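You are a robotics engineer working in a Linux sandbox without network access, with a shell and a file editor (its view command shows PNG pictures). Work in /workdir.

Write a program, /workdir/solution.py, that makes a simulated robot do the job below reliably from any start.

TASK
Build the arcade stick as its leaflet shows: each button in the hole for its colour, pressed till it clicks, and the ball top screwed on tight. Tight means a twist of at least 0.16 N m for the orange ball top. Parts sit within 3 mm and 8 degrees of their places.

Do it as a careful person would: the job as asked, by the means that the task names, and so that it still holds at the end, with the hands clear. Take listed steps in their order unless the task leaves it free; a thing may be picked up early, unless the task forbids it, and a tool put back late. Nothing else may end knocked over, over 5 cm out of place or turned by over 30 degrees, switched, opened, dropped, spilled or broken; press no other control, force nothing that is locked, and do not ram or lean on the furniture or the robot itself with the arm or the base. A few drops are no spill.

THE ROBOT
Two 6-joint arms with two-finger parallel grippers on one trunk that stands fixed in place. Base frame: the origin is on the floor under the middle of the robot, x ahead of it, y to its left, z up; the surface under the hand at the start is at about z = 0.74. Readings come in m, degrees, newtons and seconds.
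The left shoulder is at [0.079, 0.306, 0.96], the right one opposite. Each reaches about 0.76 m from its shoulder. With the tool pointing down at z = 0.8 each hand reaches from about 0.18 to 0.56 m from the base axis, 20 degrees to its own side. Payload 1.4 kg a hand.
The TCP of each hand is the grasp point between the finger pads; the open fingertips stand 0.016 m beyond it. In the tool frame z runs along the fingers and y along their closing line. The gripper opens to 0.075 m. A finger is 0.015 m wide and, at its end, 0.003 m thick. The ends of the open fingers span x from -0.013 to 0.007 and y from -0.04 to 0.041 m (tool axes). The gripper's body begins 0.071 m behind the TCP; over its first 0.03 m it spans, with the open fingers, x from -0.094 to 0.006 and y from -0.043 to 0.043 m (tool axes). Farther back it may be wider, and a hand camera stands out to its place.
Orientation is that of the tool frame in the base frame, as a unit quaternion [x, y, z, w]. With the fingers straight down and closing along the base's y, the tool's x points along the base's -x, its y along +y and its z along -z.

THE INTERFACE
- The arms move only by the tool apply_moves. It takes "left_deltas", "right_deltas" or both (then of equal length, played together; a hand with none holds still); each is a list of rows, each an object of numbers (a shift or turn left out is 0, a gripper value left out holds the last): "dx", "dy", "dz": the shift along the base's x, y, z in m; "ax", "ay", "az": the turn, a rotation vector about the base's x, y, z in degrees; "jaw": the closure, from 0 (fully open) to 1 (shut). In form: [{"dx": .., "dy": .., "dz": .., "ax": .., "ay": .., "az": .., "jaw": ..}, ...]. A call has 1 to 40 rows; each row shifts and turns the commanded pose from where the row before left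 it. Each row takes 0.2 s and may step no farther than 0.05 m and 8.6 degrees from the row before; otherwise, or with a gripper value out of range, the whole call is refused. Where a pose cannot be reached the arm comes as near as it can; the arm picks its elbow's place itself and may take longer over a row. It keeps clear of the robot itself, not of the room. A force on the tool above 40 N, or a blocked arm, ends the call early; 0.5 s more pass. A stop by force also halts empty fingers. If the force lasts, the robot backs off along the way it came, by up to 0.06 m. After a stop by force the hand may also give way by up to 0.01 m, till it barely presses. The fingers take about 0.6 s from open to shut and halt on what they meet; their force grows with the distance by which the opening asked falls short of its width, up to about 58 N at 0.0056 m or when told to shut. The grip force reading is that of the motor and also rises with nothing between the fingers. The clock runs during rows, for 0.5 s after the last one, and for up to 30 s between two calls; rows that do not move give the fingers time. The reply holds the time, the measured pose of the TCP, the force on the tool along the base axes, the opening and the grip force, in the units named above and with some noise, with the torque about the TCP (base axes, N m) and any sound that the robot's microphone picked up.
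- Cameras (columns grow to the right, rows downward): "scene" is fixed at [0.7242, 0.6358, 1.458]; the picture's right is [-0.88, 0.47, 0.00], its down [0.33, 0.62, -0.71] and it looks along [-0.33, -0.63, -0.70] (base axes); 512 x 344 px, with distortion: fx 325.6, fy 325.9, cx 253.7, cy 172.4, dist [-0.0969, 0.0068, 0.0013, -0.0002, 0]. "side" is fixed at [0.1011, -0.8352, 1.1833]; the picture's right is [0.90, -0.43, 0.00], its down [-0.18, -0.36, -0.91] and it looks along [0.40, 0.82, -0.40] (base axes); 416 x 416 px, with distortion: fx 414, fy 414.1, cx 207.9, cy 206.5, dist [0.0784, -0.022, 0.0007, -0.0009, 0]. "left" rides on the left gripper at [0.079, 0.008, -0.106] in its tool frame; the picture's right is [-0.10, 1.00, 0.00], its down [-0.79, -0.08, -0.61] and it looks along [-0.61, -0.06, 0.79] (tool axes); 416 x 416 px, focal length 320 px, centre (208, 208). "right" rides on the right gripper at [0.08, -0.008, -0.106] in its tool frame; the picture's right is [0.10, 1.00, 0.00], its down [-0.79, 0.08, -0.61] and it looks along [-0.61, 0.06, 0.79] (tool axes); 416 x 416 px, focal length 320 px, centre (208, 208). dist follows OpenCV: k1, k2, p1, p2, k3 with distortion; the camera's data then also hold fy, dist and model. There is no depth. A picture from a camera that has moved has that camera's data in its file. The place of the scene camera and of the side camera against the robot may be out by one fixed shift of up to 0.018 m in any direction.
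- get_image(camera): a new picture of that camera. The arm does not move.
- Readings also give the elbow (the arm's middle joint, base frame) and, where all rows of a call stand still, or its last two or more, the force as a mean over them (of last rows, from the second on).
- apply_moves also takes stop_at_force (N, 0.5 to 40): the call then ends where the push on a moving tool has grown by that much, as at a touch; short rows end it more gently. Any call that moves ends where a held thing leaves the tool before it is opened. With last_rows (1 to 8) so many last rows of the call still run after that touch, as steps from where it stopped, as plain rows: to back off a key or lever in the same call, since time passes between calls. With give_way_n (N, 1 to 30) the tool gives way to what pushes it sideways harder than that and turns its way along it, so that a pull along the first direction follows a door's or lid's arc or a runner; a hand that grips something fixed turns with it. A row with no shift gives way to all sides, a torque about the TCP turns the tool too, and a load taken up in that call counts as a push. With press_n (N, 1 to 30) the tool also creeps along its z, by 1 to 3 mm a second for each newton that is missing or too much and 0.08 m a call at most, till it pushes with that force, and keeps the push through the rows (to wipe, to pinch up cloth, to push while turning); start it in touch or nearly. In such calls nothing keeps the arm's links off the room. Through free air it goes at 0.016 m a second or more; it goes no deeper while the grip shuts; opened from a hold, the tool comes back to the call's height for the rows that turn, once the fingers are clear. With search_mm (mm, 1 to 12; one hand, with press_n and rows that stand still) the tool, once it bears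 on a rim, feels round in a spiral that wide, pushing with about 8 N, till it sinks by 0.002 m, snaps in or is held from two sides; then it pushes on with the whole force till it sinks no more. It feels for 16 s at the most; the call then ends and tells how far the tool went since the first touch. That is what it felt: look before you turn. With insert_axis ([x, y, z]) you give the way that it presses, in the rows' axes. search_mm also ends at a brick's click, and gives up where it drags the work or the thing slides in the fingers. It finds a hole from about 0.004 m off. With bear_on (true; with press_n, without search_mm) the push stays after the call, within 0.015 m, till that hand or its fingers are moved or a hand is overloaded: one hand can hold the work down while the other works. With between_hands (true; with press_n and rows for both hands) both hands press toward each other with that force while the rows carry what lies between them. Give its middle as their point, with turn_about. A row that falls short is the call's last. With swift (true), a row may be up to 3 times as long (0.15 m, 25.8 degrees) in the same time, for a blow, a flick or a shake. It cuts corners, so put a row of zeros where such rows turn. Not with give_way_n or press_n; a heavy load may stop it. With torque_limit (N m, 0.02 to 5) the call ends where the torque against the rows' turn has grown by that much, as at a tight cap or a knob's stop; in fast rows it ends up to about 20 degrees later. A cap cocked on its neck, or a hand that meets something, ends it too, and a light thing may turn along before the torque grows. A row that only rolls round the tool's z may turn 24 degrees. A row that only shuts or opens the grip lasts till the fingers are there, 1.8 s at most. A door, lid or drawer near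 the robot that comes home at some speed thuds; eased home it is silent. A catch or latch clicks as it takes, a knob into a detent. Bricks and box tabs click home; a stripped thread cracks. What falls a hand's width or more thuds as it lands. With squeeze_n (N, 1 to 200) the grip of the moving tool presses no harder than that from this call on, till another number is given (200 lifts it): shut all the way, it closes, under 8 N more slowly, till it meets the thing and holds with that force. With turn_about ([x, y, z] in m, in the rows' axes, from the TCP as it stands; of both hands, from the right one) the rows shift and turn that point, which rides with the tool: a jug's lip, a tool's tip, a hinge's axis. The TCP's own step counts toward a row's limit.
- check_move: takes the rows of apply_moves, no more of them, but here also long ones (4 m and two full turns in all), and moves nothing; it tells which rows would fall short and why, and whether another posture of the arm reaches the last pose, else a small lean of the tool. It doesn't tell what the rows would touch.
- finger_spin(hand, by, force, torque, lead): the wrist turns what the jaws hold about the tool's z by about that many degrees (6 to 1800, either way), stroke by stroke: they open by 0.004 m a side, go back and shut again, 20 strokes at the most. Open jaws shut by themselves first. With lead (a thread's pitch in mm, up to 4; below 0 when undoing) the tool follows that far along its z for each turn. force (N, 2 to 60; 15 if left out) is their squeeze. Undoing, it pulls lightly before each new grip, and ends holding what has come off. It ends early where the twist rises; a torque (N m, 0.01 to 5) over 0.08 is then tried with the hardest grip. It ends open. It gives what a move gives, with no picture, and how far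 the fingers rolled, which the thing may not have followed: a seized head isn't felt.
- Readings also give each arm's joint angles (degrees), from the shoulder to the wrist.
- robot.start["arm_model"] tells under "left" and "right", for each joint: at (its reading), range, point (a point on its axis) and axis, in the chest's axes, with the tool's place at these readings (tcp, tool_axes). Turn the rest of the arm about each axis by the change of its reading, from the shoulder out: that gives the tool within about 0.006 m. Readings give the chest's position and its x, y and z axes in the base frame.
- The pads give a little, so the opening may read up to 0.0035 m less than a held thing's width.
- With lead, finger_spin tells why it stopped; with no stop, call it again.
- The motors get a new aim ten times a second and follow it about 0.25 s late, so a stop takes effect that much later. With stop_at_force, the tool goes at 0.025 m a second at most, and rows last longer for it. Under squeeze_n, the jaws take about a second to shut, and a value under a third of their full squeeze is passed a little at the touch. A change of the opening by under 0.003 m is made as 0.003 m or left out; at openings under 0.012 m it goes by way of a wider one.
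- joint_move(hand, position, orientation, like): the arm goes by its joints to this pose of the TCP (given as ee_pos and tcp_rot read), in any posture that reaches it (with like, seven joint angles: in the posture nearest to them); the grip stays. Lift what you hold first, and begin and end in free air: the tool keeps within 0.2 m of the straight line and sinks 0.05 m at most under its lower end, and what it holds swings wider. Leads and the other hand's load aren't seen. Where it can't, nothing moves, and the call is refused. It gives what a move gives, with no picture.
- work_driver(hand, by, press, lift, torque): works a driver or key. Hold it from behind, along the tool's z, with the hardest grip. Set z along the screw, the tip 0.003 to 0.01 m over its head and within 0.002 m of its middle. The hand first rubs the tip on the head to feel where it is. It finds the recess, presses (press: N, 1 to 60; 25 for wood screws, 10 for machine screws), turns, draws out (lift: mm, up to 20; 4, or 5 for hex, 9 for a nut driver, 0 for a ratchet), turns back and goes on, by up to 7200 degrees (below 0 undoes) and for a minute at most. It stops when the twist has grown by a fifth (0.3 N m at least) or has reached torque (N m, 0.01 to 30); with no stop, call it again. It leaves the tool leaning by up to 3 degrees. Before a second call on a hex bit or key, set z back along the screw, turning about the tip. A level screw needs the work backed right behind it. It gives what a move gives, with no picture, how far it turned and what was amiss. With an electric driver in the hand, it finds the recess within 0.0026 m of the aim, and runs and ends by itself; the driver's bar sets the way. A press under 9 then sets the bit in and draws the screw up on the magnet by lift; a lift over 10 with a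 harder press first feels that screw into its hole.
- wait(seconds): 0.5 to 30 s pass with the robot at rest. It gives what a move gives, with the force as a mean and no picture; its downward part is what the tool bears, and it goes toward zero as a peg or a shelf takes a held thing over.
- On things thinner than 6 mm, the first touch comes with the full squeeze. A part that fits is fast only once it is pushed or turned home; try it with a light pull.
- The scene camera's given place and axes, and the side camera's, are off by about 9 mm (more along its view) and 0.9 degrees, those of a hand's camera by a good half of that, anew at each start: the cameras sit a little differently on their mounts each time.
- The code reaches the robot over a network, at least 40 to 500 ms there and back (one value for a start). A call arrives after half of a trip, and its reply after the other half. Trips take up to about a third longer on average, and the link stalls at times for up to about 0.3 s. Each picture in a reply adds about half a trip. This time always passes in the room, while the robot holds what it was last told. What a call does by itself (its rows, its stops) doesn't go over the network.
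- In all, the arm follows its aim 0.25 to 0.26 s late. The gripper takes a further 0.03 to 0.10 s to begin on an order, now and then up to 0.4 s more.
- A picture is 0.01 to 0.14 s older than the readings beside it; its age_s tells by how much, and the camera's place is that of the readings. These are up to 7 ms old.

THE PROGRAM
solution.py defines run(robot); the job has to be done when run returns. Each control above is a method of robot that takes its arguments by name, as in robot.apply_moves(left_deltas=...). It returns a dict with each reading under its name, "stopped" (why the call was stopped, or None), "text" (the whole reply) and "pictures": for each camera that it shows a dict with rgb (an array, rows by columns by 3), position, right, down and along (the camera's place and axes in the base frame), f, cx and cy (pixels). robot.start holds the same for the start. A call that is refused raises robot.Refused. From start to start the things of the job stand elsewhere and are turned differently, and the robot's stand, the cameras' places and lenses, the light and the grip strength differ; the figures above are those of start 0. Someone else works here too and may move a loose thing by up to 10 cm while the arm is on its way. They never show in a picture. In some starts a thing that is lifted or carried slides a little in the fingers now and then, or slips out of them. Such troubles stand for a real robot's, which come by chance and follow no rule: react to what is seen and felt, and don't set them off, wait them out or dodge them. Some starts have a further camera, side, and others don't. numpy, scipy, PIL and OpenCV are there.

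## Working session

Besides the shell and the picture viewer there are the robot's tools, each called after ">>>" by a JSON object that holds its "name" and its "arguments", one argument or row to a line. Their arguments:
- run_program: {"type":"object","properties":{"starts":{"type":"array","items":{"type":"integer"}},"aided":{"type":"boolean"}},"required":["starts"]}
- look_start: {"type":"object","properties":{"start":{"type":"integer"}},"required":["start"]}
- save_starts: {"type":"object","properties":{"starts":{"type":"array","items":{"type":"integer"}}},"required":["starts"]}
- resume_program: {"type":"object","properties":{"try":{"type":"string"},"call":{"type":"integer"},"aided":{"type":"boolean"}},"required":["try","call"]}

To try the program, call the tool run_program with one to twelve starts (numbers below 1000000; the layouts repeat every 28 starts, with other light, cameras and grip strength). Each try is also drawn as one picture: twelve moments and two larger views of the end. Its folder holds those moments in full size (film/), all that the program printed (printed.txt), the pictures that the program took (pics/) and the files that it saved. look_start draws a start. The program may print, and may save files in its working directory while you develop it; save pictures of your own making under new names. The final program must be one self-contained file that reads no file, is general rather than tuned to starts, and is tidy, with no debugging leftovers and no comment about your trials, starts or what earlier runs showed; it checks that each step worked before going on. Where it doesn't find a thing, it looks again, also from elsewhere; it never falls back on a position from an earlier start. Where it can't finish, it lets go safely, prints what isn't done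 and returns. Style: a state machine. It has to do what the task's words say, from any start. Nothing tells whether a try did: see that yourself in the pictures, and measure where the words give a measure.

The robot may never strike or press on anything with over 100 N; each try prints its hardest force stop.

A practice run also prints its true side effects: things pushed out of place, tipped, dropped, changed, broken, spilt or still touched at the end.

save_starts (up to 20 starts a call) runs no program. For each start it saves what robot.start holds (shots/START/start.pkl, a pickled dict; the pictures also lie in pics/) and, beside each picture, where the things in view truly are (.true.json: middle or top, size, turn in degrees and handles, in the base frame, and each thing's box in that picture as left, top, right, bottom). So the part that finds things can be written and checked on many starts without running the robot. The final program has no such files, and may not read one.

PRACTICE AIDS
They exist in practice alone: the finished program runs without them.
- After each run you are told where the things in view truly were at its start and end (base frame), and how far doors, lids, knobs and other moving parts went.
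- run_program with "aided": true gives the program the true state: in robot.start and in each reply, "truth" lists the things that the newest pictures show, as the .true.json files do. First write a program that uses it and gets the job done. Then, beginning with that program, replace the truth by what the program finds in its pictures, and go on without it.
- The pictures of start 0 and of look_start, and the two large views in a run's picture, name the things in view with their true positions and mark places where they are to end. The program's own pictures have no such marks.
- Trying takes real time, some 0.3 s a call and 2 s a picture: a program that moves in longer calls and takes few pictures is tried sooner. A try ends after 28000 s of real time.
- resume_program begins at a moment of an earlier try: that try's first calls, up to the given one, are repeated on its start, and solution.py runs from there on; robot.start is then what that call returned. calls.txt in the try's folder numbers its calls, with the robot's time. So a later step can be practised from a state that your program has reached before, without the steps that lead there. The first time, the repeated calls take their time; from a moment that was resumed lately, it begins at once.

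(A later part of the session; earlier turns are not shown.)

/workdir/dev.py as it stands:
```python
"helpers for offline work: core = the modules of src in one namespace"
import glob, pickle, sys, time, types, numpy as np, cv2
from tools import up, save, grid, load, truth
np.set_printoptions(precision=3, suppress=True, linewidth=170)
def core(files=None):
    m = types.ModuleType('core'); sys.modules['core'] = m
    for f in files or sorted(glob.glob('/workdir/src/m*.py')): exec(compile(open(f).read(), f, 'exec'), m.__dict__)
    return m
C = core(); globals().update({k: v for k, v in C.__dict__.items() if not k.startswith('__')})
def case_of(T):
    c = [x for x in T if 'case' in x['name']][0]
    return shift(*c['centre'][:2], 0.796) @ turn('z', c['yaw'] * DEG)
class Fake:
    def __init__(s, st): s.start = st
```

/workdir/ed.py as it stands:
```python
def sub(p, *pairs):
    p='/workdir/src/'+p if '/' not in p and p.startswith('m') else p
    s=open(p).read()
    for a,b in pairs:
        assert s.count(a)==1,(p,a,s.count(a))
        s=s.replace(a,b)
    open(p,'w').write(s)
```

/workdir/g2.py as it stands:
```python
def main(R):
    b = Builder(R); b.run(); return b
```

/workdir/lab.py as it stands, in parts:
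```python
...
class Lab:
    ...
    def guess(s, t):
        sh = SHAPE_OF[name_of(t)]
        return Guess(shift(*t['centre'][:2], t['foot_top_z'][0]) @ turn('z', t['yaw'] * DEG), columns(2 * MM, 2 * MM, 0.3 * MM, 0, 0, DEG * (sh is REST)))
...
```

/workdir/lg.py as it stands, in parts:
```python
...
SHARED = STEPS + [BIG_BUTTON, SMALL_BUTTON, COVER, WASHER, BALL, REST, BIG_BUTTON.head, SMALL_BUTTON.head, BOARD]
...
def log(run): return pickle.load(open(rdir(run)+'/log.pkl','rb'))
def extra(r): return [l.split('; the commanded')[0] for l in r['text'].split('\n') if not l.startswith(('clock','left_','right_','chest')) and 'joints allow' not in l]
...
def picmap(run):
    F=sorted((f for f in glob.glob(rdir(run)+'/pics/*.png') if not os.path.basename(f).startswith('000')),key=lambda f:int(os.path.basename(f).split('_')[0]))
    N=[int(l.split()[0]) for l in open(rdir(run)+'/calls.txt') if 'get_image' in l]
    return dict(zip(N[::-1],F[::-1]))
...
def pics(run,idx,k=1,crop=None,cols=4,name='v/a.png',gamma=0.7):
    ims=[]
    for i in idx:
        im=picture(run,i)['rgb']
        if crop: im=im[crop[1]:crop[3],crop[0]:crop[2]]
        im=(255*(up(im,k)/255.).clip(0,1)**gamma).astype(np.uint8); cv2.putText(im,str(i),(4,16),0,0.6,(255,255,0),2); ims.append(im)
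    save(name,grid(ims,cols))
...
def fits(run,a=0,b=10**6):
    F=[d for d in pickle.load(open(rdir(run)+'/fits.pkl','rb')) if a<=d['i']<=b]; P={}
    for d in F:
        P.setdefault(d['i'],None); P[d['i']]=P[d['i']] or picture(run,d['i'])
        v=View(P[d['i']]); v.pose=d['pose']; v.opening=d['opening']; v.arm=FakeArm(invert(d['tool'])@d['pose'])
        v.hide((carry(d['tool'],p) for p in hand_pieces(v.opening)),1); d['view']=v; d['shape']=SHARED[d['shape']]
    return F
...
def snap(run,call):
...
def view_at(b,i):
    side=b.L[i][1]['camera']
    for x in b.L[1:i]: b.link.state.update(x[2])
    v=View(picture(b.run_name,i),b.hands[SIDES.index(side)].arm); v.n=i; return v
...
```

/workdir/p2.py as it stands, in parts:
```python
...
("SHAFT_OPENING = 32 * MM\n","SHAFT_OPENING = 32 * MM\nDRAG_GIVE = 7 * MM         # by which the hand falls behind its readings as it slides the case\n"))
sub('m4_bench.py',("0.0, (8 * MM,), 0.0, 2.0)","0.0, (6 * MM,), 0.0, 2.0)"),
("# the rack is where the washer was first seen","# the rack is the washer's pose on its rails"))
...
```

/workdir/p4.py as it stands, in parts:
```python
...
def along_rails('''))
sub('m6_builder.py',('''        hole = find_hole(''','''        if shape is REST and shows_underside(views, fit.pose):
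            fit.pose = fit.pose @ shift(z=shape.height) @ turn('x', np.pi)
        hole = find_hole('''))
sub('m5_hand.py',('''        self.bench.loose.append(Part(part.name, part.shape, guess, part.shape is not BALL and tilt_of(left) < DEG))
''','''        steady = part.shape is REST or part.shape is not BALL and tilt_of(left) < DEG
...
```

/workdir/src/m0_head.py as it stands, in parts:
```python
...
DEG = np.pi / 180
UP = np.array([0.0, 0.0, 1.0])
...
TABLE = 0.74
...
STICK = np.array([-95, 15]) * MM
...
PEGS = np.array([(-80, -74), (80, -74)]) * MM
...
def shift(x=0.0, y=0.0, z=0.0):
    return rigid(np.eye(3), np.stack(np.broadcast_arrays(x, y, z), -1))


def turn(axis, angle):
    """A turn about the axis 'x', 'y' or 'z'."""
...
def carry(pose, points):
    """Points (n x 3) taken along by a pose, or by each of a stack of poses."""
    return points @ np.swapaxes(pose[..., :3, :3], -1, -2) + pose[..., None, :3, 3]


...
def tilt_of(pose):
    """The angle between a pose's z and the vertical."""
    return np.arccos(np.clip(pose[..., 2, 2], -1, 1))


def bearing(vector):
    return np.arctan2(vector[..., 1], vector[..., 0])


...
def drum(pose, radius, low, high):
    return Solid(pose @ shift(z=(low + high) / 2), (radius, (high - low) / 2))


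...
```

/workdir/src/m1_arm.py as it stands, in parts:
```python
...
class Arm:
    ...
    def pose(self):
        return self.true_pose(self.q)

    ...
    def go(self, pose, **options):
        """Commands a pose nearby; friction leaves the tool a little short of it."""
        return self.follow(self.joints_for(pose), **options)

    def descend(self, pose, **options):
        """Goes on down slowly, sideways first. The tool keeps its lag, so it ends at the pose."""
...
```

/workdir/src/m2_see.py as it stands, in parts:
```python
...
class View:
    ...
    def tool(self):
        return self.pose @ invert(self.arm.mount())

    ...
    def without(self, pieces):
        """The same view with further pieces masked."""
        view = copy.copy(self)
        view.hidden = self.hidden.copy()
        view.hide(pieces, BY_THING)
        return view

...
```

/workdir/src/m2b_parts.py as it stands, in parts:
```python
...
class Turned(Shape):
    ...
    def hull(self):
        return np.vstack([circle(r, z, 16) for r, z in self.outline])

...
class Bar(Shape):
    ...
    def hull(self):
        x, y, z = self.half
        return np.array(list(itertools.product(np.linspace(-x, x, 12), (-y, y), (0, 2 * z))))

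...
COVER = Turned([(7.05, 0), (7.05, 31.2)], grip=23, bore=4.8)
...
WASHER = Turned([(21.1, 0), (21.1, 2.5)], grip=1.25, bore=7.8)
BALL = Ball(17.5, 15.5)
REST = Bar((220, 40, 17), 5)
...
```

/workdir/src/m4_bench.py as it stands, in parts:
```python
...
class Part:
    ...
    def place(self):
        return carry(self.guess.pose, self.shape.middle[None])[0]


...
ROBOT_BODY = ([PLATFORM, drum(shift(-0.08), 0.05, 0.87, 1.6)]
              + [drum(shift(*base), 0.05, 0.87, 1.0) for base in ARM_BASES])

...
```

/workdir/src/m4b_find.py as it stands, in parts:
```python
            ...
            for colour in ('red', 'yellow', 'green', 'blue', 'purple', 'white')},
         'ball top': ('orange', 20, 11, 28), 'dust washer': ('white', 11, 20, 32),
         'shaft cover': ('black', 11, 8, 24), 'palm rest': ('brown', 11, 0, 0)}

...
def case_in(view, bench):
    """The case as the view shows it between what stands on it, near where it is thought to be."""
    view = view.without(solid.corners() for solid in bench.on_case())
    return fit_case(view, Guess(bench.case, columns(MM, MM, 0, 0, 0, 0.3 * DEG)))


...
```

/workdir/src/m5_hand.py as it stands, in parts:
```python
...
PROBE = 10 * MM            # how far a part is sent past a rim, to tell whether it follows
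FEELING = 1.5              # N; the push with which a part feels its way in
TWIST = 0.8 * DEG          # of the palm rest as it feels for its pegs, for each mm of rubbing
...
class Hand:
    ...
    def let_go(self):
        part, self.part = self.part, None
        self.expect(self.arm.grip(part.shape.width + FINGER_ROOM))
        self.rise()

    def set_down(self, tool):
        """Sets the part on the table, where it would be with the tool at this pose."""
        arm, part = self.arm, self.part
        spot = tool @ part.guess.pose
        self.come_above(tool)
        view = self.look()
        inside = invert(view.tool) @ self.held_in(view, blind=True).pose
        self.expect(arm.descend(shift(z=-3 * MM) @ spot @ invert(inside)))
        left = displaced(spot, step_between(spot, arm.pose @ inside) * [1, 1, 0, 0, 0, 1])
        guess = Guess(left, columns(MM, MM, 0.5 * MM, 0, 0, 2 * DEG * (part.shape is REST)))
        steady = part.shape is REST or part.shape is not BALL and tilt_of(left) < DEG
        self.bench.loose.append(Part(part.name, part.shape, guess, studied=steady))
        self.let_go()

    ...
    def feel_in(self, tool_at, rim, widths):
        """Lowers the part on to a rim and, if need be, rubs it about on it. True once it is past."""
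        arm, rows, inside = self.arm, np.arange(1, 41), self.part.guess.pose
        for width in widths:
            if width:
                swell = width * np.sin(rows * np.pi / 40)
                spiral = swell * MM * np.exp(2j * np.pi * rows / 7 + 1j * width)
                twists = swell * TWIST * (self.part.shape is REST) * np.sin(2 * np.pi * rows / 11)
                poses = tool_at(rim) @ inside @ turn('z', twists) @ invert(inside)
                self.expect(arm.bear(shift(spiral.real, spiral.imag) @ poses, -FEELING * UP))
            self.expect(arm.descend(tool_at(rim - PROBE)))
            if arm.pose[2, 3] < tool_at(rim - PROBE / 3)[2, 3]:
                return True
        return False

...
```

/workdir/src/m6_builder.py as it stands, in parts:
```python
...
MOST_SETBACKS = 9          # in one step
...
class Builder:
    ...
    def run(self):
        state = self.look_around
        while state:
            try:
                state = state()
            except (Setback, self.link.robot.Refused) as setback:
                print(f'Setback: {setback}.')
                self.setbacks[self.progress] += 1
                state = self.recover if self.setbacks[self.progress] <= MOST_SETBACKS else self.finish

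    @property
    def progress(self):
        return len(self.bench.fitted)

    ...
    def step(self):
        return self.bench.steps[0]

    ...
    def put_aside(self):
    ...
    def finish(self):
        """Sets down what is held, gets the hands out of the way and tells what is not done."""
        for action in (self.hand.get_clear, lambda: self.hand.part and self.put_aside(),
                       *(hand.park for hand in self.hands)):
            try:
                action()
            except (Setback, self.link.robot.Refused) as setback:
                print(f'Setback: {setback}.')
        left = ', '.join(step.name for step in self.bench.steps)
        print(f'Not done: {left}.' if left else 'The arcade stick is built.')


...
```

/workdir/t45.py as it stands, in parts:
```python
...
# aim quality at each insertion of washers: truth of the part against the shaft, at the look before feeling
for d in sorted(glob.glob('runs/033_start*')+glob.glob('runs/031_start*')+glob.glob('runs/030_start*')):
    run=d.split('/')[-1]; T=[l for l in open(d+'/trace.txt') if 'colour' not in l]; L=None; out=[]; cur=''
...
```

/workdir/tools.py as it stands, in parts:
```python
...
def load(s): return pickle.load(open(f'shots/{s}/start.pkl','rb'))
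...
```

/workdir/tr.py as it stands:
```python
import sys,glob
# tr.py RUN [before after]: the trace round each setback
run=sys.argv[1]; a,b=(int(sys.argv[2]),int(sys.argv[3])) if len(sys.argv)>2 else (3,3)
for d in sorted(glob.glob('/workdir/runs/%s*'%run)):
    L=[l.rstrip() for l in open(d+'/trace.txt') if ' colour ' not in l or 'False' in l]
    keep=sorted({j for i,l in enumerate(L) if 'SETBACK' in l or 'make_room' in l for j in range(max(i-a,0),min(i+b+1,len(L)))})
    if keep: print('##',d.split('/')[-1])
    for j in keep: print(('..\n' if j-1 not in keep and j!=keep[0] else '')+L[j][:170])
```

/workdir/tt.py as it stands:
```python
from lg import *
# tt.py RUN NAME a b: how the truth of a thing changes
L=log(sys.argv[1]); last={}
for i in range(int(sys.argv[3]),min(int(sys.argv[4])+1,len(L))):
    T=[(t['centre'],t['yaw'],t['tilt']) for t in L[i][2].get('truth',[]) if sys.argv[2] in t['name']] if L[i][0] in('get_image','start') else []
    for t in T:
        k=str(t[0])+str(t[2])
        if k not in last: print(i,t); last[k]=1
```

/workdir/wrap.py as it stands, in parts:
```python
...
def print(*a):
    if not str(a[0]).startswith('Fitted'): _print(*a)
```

View /workdir/v/a.png

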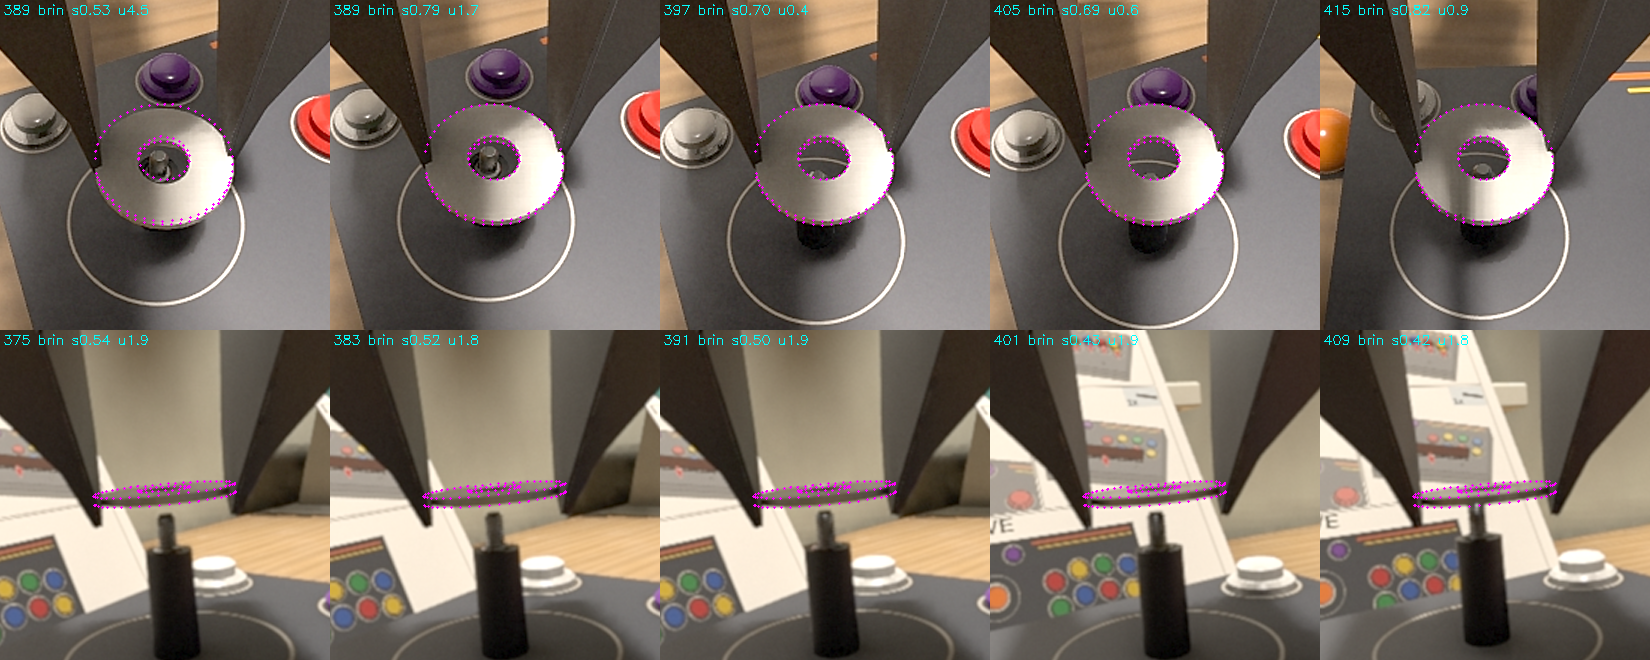

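```bash
cd /workdir && cat > t46.py <<'E'
from lg import *
def name_of(t):
    n = t['name']
    return n.replace('small ', '').replace('arcade ', '') if 'button' in n else next((k for k in ('shaft cover', 'dust washer', 'ball top', 'palm rest') if k in n), None)
OUT=[]
for d in sorted(glob.glob('runs/033_start*')):
    run=d.split('/')[-1]; F={x['i']:x for x in pickle.load(open(d+'/fits.pkl','rb')) if x['state']=='bring'}; L=log(run)
    for i,x in F.items():
        shape=SHARED[x['shape']]
        if shape not in (WASHER,COVER,BALL,REST): continue
        b=snap(run,i); v=view_at(b,i); T=L[i][2]['truth']
        t=[t for t in T if name_of(t)==b.step.name]; c=[t for t in T if 'case' in t['name']]
        if not t or not c: continue
        case=case_in(v.without([carry(x['seen'],shape.hull())]),b.bench)
        if case is None: continue
        mid=carry(x['fit'],np.array([[0,0,shape.height/2]]))[0]
        tc=shift(*c[0]['centre'][:2],0.796)@turn('z',c[0]['yaw']*DEG)
        cov=[u for u in T if 'cover' in u['name']]
        ref=np.r_[STICK,0] if shape is not REST else np.r_[PEGS.mean(0),0]
        tref=carry(tc,ref[None])[0]
        if shape in (WASHER,BALL) and cov: tref[:2]=cov[0]['centre'][:2]
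        err=(mid-carry(case.pose,ref[None])[0])-(np.array(t[0]['centre'])-tref)
        h=turn('z',bearing(-v.tool[:3,0]))[:3,:3]
        ce=carry(case.pose,ref[None])[0]-carry(b.bench.case,ref[None])[0]
        OUT.append((b.step.name,run[9:],i,'lean %2.0f'%(180-tilt_of(v.tool)/DEG),'err',(err@h*1e3).round(1),'case',(ce@h*1e3).round(1),'m',case.matched,'part-guess',((x['fit']-x['guess'][0])[:3,3]@h*1e3).round(1),'s %.2f'%x['score']))
for o in sorted(OUT,key=lambda o:o[0]):
    if o[0] in sys.argv[1:]: print(*o[1:])
E
python3 t46.py "dust washer" "shaft cover"
```

```text
10 370 lean  1 err [-0.1  0.8 -0.5] case [-1.  -0.2 -0.1] m 41 part-guess [ 0.9 -0.1  0.3] s 0.80
11 375 lean 51 err [-4.9  0.8 -0.1] case [ 0.5 -1.4 -0.8] m 47 part-guess [ 0.7 -0.   0.8] s 0.54
11 383 lean 51 err [-4.2 -0.7  0.3] case [ 0.4 -0.5 -0.3] m 46 part-guess [0.5 0.  0.9] s 0.52
11 391 lean 51 err [-4.5 -0.2 -0.1] case [ 0.4  0.  -0.5] m 47 part-guess [0.7 0.  0.8] s 0.50
11 401 lean 50 err [-4.7 -0.1  0.1] case [ 0.4 -1.1 -0.9] m 41 part-guess [ 0.7 -0.   0.9] s 0.43
11 409 lean 51 err [-4.8 -0.6 -0.1] case [ 0.8  1.1 -0.4] m 45 part-guess [0.5 0.  0.8] s 0.42
14 394 lean  9 err [ 0.3  0.4 -0.8] case [-1.7 -0.9  0.2] m 44 part-guess [ 0.2 -0.   1. ] s 0.79
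16 433 lean 20 err [ 1.   0.4 -0.6] case [-0.  -0.9 -0.6] m 54 part-guess [ 0.5 -0.   0.4] s 0.63
19 383 lean 45 err [-0.2  0.5 -0.2] case [ 0.2 -0.8 -0.8] m 80 part-guess [0.9 0.  1. ] s 0.59
21 389 lean  0 err [ 1.  0. -0.] case [ 0.5 -0.5 -0.1] m 47 part-guess [-4.4  0.3  0.1] s 0.79
21 397 lean  1 err [ 0.5 -0.4 -0.2] case [ 0.7 -0.5 -0.4] m 52 part-guess [-0.1 -0.   0.1] s 0.70
21 405 lean  1 err [-0.4  0.3  0.1] case [ 0.8  0.2 -0.5] m 51 part-guess [-0.2 -0.   0.1] s 0.69
21 415 lean  1 err [-0.2  1.2 -0.5] case [ 0.9  0.2 -0.2] m 53 part-guess [-0.3 -0.   0.1] s 0.82
24 455 lean 31 err [-0.1  0.7 -0.6] case [-0.6 -0.1 -0. ] m 49 part-guess [ 0.8  0.1 -0. ] s 0.55
25 413 lean 36 err [ 0.9 -0.7 -0.4] case [ 0.  -0.8 -0.5] m 70 part-guess [ 0.8 -0.1  0.5] s 0.68
27 391 lean 51 err [-0.1 -0.   0.3] case [-0.1 -0.7 -0.7] m 53 part-guess [0.1 0.1 1.5] s 0.54
7 405 lean 10 err [ 0.2  0.4 -0.4] case [-1.6  0.1 -0.4] m 53 part-guess [-0.5 -0.1  0.1] s 0.74
8 381 lean 10 err [-0.4  0.   0.2] case [-0.  -0.7  0.2] m 32 part-guess [ 1.2 -0.1 -0.1] s 0.83
9 388 lean 26 err [ 1.2 -0.2 -1.1] case [ 0.3 -1.1 -0.3] m 62 part-guess [ 0.8 -0.2  1.5] s 0.65
10 347 lean 25 err [-0.6  0.4 -0.2] case [-0.2 -0.9 -0.3] m 46 part-guess [ 0.8 -0.1  0.4] s 0.65
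11 348 lean 25 err [-0.8  0.2 -0.3] case [ 2.1 -1.3 -0.2] m 51 part-guess [ 1.3 -0.3  0.5] s 0.48
14 363 lean  9 err [-0.5 -0.   0.7] case [ 1.1 -0.1 -0. ] m 57 part-guess [ 1.2 -0.   0.5] s 0.60
16 394 lean  0 err [-0.8 -0.   0.2] case [ 1.6 -1.  -0.4] m 92 part-guess [0.5 0.3 0.7] s 0.42
16 403 lean  1 err [-0.6  0.6  0.1] case [ 0.5  0.2 -0.4] m 83 part-guess [0.4 0.4 0.8] s 0.36
19 357 lean 31 err [ 0.2  0.1 -0.1] case [ 0.2 -0.9 -0.2] m 85 part-guess [ 1.4 -0.1  1. ] s 0.55
21 366 lean  1 err [-0.4 -0.7  0.9] case [ 0.5 -0.3 -0.3] m 79 part-guess [ 0.6 -0.4  0.5] s 0.33
24 430 lean 25 err [-0.2 -0.5  0.2] case [-1.1 -0.7  0.2] m 71 part-guess [0.7 0.2 0.2] s 0.51
25 386 lean 10 err [ 0.7 -0.5  0.1] case [ 0.1 -1.2 -0.2] m 73 part-guess [ 0.4 -0.1  0.2] s 0.50
27 360 lean  5 err [-0.7 -0.1 -0.2] case [ 0.4 -1.2 -0.5] m 55 part-guess [0.6 0.3 0.2] s 0.45
7 377 lean  1 err [-0.6  0.5  0.1] case [-1.3  0.3 -0.3] m 86 part-guess [0.2 0.1 0.1] s 0.34
8 356 lean 35 err [ 1.  -0.1 -0.7] case [ 0.  -0.1 -0.3] m 60 part-guess [ 1.1 -0.1  0.4] s 0.61
9 359 lean 15 err [-0.  -0.2  0.3] case [0.  0.2 0.1] m 49 part-guess [ 0.  -0.5 -0. ] s 0.73
```

```bash
cd /workdir && python3 tr.py 033_start21 4 9 | head -16; python3 tt.py 033_start21 yellow 130 230 | head -20; python3 tr.py 033_start16 3 12; python3 tt.py 033_start16 rest 540 620
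```

```text
## 033_start21
164-165 inspect 1s 0.83/0.8 0.84/2.0
165-169 press 2s
169-169 choose 0s  === yellow button
169-169 plan 1s  left cost 4.9 lean 15 direct
169-179 pick 3s  SETBACK the fingers have missed the yellow button
179-182 recover 1s
182-184 reassess 1s
184-192 search 8s 0.26/1.4 0.42/0.6 0.40/1.1 0.18/2.0 0.27/2.7 0.25/1.4
192-192 choose 0s  === yellow button
192-192 plan 1s  left cost 9.3 lean 20 direct
192-203 pick 6s 0.86/0.5
203-211 bring 5s 0.80/2.1
211-212 inspect 1s 0.89/2.5 0.87/2.0
212-216 press 2s
..
131 ([0.158, 0.465, 0.756], -17.0, 0)
131 ([0.181, 0.309, 0.756], 46.0, 0)
206 ([0.414, 0.376, 0.826], 27.0, 4)
212 ([0.414, 0.376, 0.792], 24.0, 0)
218 ([0.414, 0.376, 0.791], 24.0, 0)
## 033_start16
540-547 study 4s 0.86/0.7 0.78/0.7
547-547 plan 10s  left cost 30.4 lean 30 spot
547-556 pick 4s 0.68/0.6 0.61/0.8 0.68/1.0
556-557 hand_over 1s  SETBACK the left arm stopped in row 9 (left hand): the held thing left the tool; the commanded pose is now the measured one
557-560 recover 1s
560-563 reassess 1s
563-571 search 6s 0.90/0.8 0.68/0.6 0.88/1.4
571-571 choose 0s  === palm rest
571-575 study 2s 0.58/1.0 0.64/1.3
575-575 plan 9s  left cost 26.8 lean 15 spot
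575-586 pick 5s 0.71/1.1 0.55/1.3 0.56/0.8 0.59/1.3
586-593 hand_over 7s 0.75/0.7
593-593 choose 0s  === palm rest
593-593 plan 0s  right cost 11.5 lean 15 direct
593-604 pick 6s 0.79/0.9 0.77/1.2 0.77/1.9
604-614 bring 9s 0.74/1.6
540 ([0.669, 0.504, 0.748], -170.0, 0)
563 ([0.595, 0.48, 0.748], -170.0, 0)
589 ([0.269, -0.089, 0.798], 101.0, 1)
597 ([0.271, -0.101, 0.748], 100.0, 0)
608 ([0.544, -0.04, 0.818], 35.0, 1)
615 ([0.547, -0.04, 0.804], 37.0, 0)
```

```bash
cd /workdir && python3 lg.py calls 033_start21 170 182 | cut -c1-140; python3 tt.py 033_start21 yellow 100 420 | head; python3 - <<'E'
from lg import *
b=snap('033_start21',169); print([(p.name,p.place.round(4),p.studied,np.sqrt((p.guess.doubt**2).sum(1))[:3].round(4),round(p.guess.score,2)) for p in b.bench.loose if 'yel' in p.name])
b=snap('033_start21',192); print([(p.name,p.place.round(4),p.studied) for p in b.bench.loose if 'yel' in p.name])
pics('033_start21',[i for i in range(170,204) if i in picmap('033_start21')][:12])
E
```

```text
170 l 19 d [-184.7  -83.3  -32.1] jaw 0.39 p [190.1 308.9 828. ] F [1.1, 0.7, 0.2] Tz 0.01 w 45.8
171 get_image
172 l 14 d [ -5.8  -0.4 -32.6]  p [190.  309.  828.1] F [0.3, 0.6, -0.4] Tz 0.0 w 45.8 left hand out of reach, approached as far as the arm 
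173 get_image
174 l 21 d [ -8.3  -0.6 -50.5]  p [190.  309.  828.1] F [0.0, -0.3, 0.2] Tz 0.0 w 45.8 left hand out of reach, approached as far as the arm 
175 get_image
176 l 21 d [ -8.3  -0.6 -50.5]  p [190.  308.9 828.1] F [0.3, -0.1, 0.0] Tz 0.01 w 45.8 left hand out of reach, approached as far as the arm
177 get_image
178 l 5 d [ 23.7   1.7 134.5]  p [213.  310.3 961.9] F [0.5, 0.1, -1.2] Tz 0.01 w 45.8
179 l 1 d [0. 0. 0.] jaw 1.00 p [213.1 310.1 962.2] F [-0.4, 0.0, 0.3] Tz 0.01 w 0.0
180 l 5 d [ 23.1   1.2 134.1]  p [216.3 310.5 980.4] F [0.4, 0.7, -1.7] Tz -0.03 w 0.0 left hand out of reach, approached as far as the arm 
181 l 1 d [0. 0. 0.] jaw 0.84 p [216.8 310.6 980.8] F [-0.3, 0.0, -0.7] Tz -0.02 w 12.0
182 l 6 d [ 3.7  0.5 18.6]  p [217.  310.4 980.8] F [-0.1, -0.5, -0.1] Tz -0.02 w 12.0 left hand out of reach, approached as far as the arm 
102 ([0.158, 0.465, 0.756], -17.0, 0)
102 ([0.181, 0.309, 0.756], 46.0, 0)
206 ([0.414, 0.376, 0.826], 27.0, 4)
212 ([0.414, 0.376, 0.792], 24.0, 0)
218 ([0.414, 0.376, 0.791], 24.0, 0)
340 ([0.443, 0.285, 0.825], 136.0, 1)
346 ([0.443, 0.285, 0.792], 135.0, 0)
352 ([0.443, 0.285, 0.791], 135.0, 0)
[('yellow button', array([0.157, 0.463, 0.762]), np.True_, array([0.002, 0.002, 0.001]), np.float64(0.69)), ('yellow button', array([0.179, 0.308, 0.762]), np.True_, array([0.001, 0.001, 0.001]), np.float64(0.63))]
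[('yellow button', array([0.157, 0.463, 0.762]), np.True_), ('yellow button', array([0.18 , 0.308, 0.762]), np.True_)]
```

View /workdir/v/a.png

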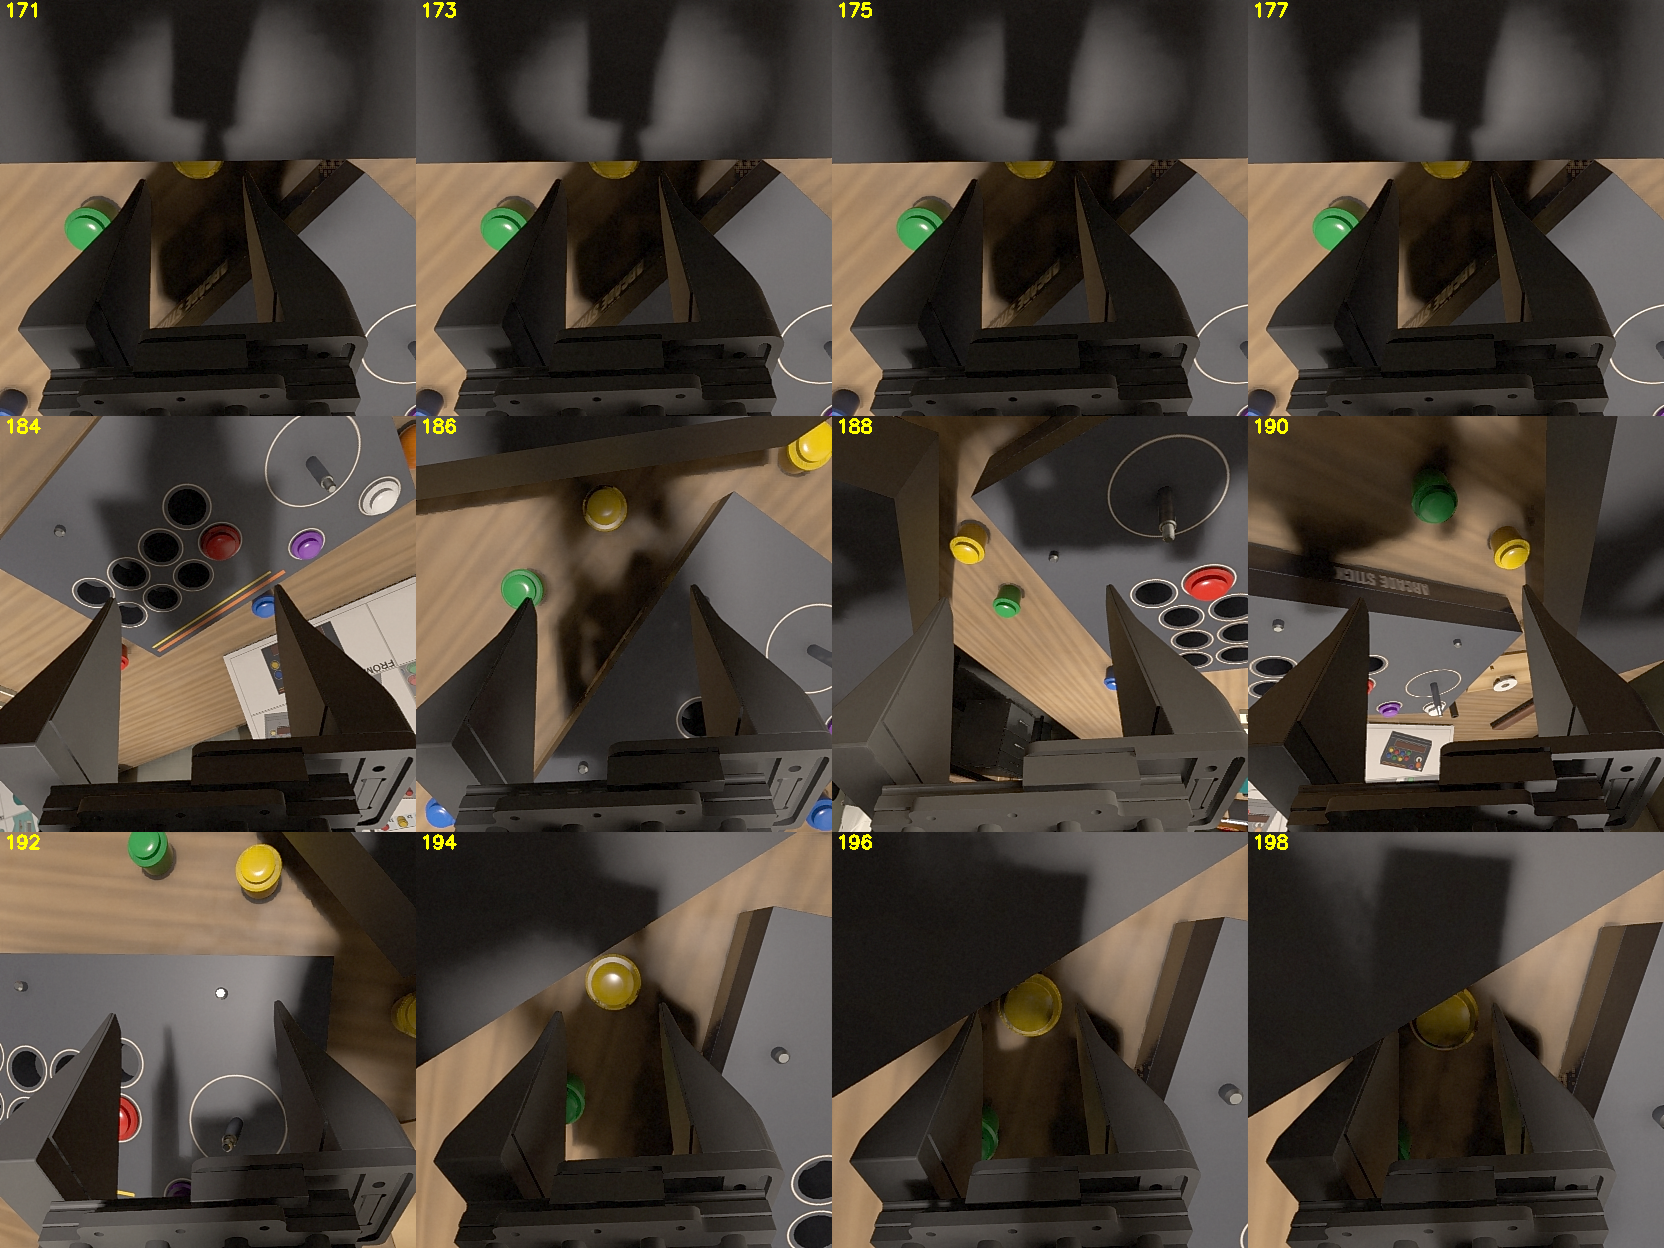

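```bash
cd /workdir && python3 - <<'E'
from lg import *
L=log('033_start21'); print(extra(L[172][2]), repr(L[172][2]['stopped'])); print([l for l in L[172][2]['text'].split('\n') if 'reach' in l or 'allow' in l])
import collections,re
C_=collections.Counter()
for d in glob.glob('runs/03[013]_start*'):
    for n,k,r in log(d.split('/')[-1])[1:]:
        for l in r['text'].split('\n'):
            if not l.startswith(('clock','left_','right_','chest')) and n!='get_image': C_[re.sub(r'[-\d.]+','#',l)[:230]]+=1
for k,v in C_.most_common(30): print(v,k)
E
sed -n '/^class Link/,$p' src/m1_arm.py
```

```text
["left hand out of reach, approached as far as the arm can: row 1 (row 1: the arm would meet the robot's body; short by 0.003 m and 0.0 degrees)"] None
["left hand out of reach, approached as far as the arm can: row 1 (row 1: the arm would meet the robot's body; short by 0.003 m and 0.0 degrees)", "left joints allow a turn about the tool's z of: [40.0, -30.0]"]
7679 right joints allow a turn about the tool's z of: [#, #]
5604 left joints allow a turn about the tool's z of: [#, #]
283 heard: snap
147 stops so far: #
52 stopped in row # (right hand): the torque grew by the amount asked; the commanded pose is now the measured one
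19 stopped in row # (left hand): the torque grew by the amount asked; the commanded pose is now the measured one
4 left hand out of reach, approached as far as the arm can: row # (row #: the arm would meet the robot's body; short by # m and # degrees)
3 stopped in row # (left hand): the held thing left the tool; the commanded pose is now the measured one
2 stopped in row # (right hand): the held thing left the tool; the commanded pose is now the measured one
2 stopped in row # (left hand): the arm was blocked; the commanded pose is now the measured one
2 left hand out of reach, approached as far as the arm can: row # (row #: joint # at its end (# is at the shoulder); short by # m and # degrees)
1 heard: thud
1 heard: thud, thud
class Link:
    """The robot, with its newest readings and what its microphone has picked up."""

    def __init__(self, robot):
        self.robot, self.state, self.sounds = robot, dict(robot.start), []

    def call(self, name, **arguments):
        reply = getattr(self.robot, name)(**arguments)
        self.state.update(reply)
        if reply.get('heard'):
            self.sounds.append(str(reply['heard']))
        return reply
```

```bash
cd /workdir && sed -n '/^class Arm/,/^class Link/p' src/m1_arm.py | head -190
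```

```text
class Arm:
    """One arm. Poses are true ones unless they are called readings."""

    def __init__(self, link, side):
        self.link, self.side = link, side
        self.chain = Chain(link.state, side)
        self.given_mount = invert(self.chain.first_pose) @ camera_pose(link.state['pictures'][side])
        self.pivot = tool_pose(self.chain.base + [0.29, 0, 0.8], 0, 0)
        self.errors, self.error_spread = ERROR_MEAN.copy(), np.diag(ERROR_SPREAD)
        self.sightings, self.finger_fit, self.calibrated = [], None, False
        self.command, self.in_step = self.reading, False
        self.shunned = []      # poses of the tool at which something has gone wrong

    # -- the error model

    def bent(self, q, errors):
        give = errors[..., GIVE] * self.chain.gravity(q)
        return q + errors[..., OFFSETS] + np.pad(give, [(0, 0)] * (give.ndim - 1) + [(1, 1)])

    def base_pose(self, errors):
        """The arm's base, which is set so that the tool is about right at the pivot."""
        there = self.chain.forward(self.bent(self.chain.inverse(self.pivot), errors))
        return (displaced(rigid(np.eye(3), self.pivot[:3, 3]), errors[..., BASE])
                @ rigid(np.eye(3), -there[..., :3, 3]))

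    def true_pose(self, q, errors=None):
        errors = self.errors if errors is None else errors
        return self.base_pose(errors) @ self.chain.forward(self.bent(q, errors))

    def joints_for(self, pose):
        """The joint readings at which the tool truly has the pose."""
        wanted = self.chain.inverse(invert(self.base_pose(self.errors)) @ pose)
        q = wanted - self.errors[OFFSETS]
        for _ in range(2):
            q = q + wanted - self.bent(q, self.errors)
        return q

    def slack(self, q):
        bend = self.bent(q, self.errors)[..., 2] - np.angle(self.chain.links[1] / self.chain.links[0])
        return np.minimum(self.chain.slack(q), (bend - 10 * DEG) / 2)

    def mount(self, errors=None):
        return displaced(self.given_mount, (self.errors if errors is None else errors)[..., MOUNT])

    def camera(self, q, errors=None):
        return self.true_pose(q, errors) @ self.mount(errors)

    def play(self, q):
        """Steps of the camera (as columns) that the error model cannot foresee."""
        camera, tool = self.camera(q)[:3, 3], self.true_pose(q)[:3, 3]
        return np.c_[transfer(tool, camera) * UNMODELLED,
                     transfer(self.chain.base, camera)[:, 5] * BACKLASH]

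    def doubt(self, q):
        """Steps of the camera (as columns) that span all that is unknown about its pose."""
        trials = self.camera(q, self.errors + 0.1 * self.error_spread.T)
        return np.c_[10 * step_between(self.camera(q), trials).T, self.play(q)]

    def calibrate(self, case, case_spread):
        """Fits the errors to the sightings of the case and of the fingers; returns the case's pose."""
        q = np.array([s.q for s in self.sightings])
        seen = case @ np.array([s.camera for s in self.sightings])
        weights = np.array([np.linalg.inv(np.linalg.cholesky(s.noise)) for s in self.sightings])
        spread = np.r_[ERROR_SPREAD, case_spread]
        mean = np.r_[ERROR_MEAN, np.zeros(6)]

        def misfits(x):
            x = x * spread + mean
            moved = displaced(case, x[:, None, 22:]) @ invert(case) @ seen
            steps = step_between(moved, self.camera(q, x[:, None, :22]))
            steps = (weights @ steps[..., None])[..., 0]
            if self.finger_fit is None:
                return steps
            mount, weight = self.finger_fit
            fingers = step_between(mount, self.mount(x[:, :22])) @ weight.T
            return np.concatenate([steps, fingers[:, None]], 1)

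        x = np.zeros(len(mean))
        for tolerance in (1e4, 1e4, 100, 30, 30, 30):
            trials = misfits(x + 1e-3 * np.eye(len(x) + 1, len(x), -1))
            trust = 1 / np.sqrt(1 + (trials[0] ** 2).sum(-1, keepdims=True) / tolerance)
            slope = ((trials[1:] - trials[0]) * trust / 1e-3).reshape(len(x), -1)
            information = slope @ slope.T + np.eye(len(x))
            x = x - np.linalg.solve(information, slope @ (trials[0] * trust).ravel() + x)
        self.errors = (x * spread + mean)[:22]
        self.error_spread = ERROR_SPREAD[:, None] * np.linalg.cholesky(
            np.linalg.inv(information)[:22, :22])
        self.misfits = length(trials[0])
        self.calibrated = (self.misfits < 4).sum() > max(5, 0.7 * len(self.misfits))
        return displaced(case, x[22:] * case_spread)

    # -- readings

    def read(self, name):
        return self.link.state[f'{self.side}_{name}']

    @property
    def reading(self):
        return rigid(Rotation.from_quat(self.read('tcp_rot')).as_matrix(), self.read('ee_pos'))

    @property
    def q(self):
        return self.chain.inverse(self.reading)

    @property
    def pose(self):
        return self.true_pose(self.q)

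    @property
    def opening(self):
        return self.read('gripper_width')

    # -- motion

    def rows(self, steps, opening=None, **options):
        """Plays steps of the commanded pose; returns why they were stopped, if they were.

        The robot rounds each row, so what is lost in one is made up in the next.
        """
        rows, wanted, command = [], self.command, self.command
        for step in steps:
            wanted = displaced(wanted, step)
            row = np.rint(step_between(command, wanted) / ROW_UNITS / ROW_GRAIN) * ROW_GRAIN
            command = displaced(command, row * ROW_UNITS)
            rows.append(dict(zip(('dx', 'dy', 'dz', 'ax', 'ay', 'az'), row.round(4).tolist())))
        if opening is not None:
            rows[0]['jaw'] = float(np.clip(1 - opening / FULL_OPENING, 0, 1))
        for first in range(0, len(rows), 40):
            reply = self.link.call('apply_moves', **{f'{self.side}_deltas': rows[first:first + 40]},
                                   **options)
            if reply['stopped']:
                self.command, self.in_step = self.reading, False
                return reply['stopped']
        self.command = command
        return None

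    def get_in_step(self):
        """In free air, makes the robot's commanded pose and the one kept here the same again."""
        if not self.in_step:
            self.command = self.reading
            self.link.call('joint_move', hand=self.side, position=self.read('ee_pos'),
                           orientation=self.read('tcp_rot'), like=self.read('joint angles'))
            self.in_step = True

    def follow(self, path, stride=40 * MM, swing=7 * DEG, **options):
        """Goes through the joint readings of the path."""
        steps, last = [], self.command
        for pose in self.chain.forward(np.atleast_2d(path)):
            step = step_between(last, pose)
            count = int(max(length(step[:3]) / stride, length(step[3:]) / swing)) + 1
            steps += [step / count] * count
            last = pose
        return self.rows(steps, **options)

    def go(self, pose, **options):
        """Commands a pose nearby; friction leaves the tool a little short of it."""
        return self.follow(self.joints_for(pose), **options)

    def descend(self, pose, **options):
        """Goes on down slowly, sideways first. The tool keeps its lag, so it ends at the pose."""
        step = step_between(self.reading, self.chain.forward(self.joints_for(pose)))
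        count = max(int(abs(step[2]) / (2.5 * MM)), 1) + 1
        level = step * [1, 1, 0, 1, 1, 1]
        early = min(count, int(max(length(level[:3]) / (2 * MM), length(level[3:]) / DEG)) + 1)
        return self.rows([(step - level) / count + level * (k < early) / early for k in range(count)],
                         **options)

    def bear(self, poses, forces, **options):
        """Goes through poses at which the tool is held up, and pushes there with the forces."""
        q = self.joints_for(poses)
        nudged = self.chain.forward(q[:, None] + 1e-4 * np.eye(6))[..., :3, 3]
        levers = (nudged - self.chain.forward(q)[:, None, :3, 3]) / 1e-4
        torques = (levers @ np.asarray(forces)[..., None])[..., 0]
        return self.follow(q + torques / STIFFNESS, **options)

    def grip(self, opening, **options):
        """Works the fingers where the tool is, with no pull left in the joints."""
        lag = step_between(self.command, self.reading)
        count = int(max(length(lag[:3]) / (30 * MM), length(lag[3:]) / (7 * DEG))) + 1
        self.rows([lag / count] * count)
        return self.rows([np.zeros(6)], opening=opening, **options)


ROW_UNITS = np.array([1, 1, 1, DEG, DEG, DEG])
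ROW_GRAIN = np.repeat([1e-4, 0.01], 3)
FULL_OPENING = 75 * MM


class Link:
```

```bash
cd /workdir && cat > p5.py <<'E'
from ed import sub
sub('m1_arm.py',
('''            if reply['stopped']:
                self.command, self.in_step = self.reading, False
                return reply['stopped']
''','''            stopped = reply['stopped'] or 'out of reach' in reply['text'] and 'falls short'
            if stopped:
                self.command, self.in_step = self.reading, False
                return stopped
'''))
sub('m4_bench.py',("drum(shift(*base), 0.05, 0.87, 1.0)","drum(shift(*base), 0.068, 0.87, 1.0)"))
sub('m5_hand.py',
("FEELING = 1.5              # N; the push with which a part feels its way in","FEELING = 0.5              # N; the push with which a part feels its way in, for each mm of rubbing"),
("-FEELING * UP))","-FEELING * width * UP))"),
('''    def set_down(self, tool):''','''    def lay_down(self):
        """Lowers the part on to whatever is under it, and lets go."""
        self.arm.descend(shift(z=TABLE - self.arm.pose[2, 3]) @ self.arm.pose, stop_at_force=5)
        self.let_go()

    def set_down(self, tool):'''))
sub('m6_builder.py',
('''        state = self.look_around
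        while state:
            try:
                state = state()
            except (Setback, self.link.robot.Refused) as setback:
                print(f'Setback: {setback}.')
                self.setbacks[self.progress] += 1
                state = self.recover if self.setbacks[self.progress] <= MOST_SETBACKS else self.finish
''','''        state = self.look_around
        while state:
            state = self.attempt(state)

    def attempt(self, state):
        try:
            return state()
        except (Setback, self.link.robot.Refused, np.linalg.LinAlgError) as setback:
            print(f'Setback: {setback}.')
            self.setbacks[self.progress] += 1
            return self.recover if self.setbacks[self.progress] <= MOST_SETBACKS else self.finish
'''),
('''        for action in (self.hand.get_clear, lambda: self.hand.part and self.put_aside(),
                       *(hand.park for hand in self.hands)):
            try:
                action()
            except (Setback, self.link.robot.Refused) as setback:
                print(f'Setback: {setback}.')
''','''        for action in (self.put_aside, self.put_aside, self.hand.lay_down):
            self.attempt(self.hand.get_clear)
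            if self.hand.part is None:
                break
            self.attempt(action)
        for hand in self.hands:
            self.attempt(hand.park)
'''))
E
python3 p5.py && sh gb.sh g2.py
```

```text
(no output)
```

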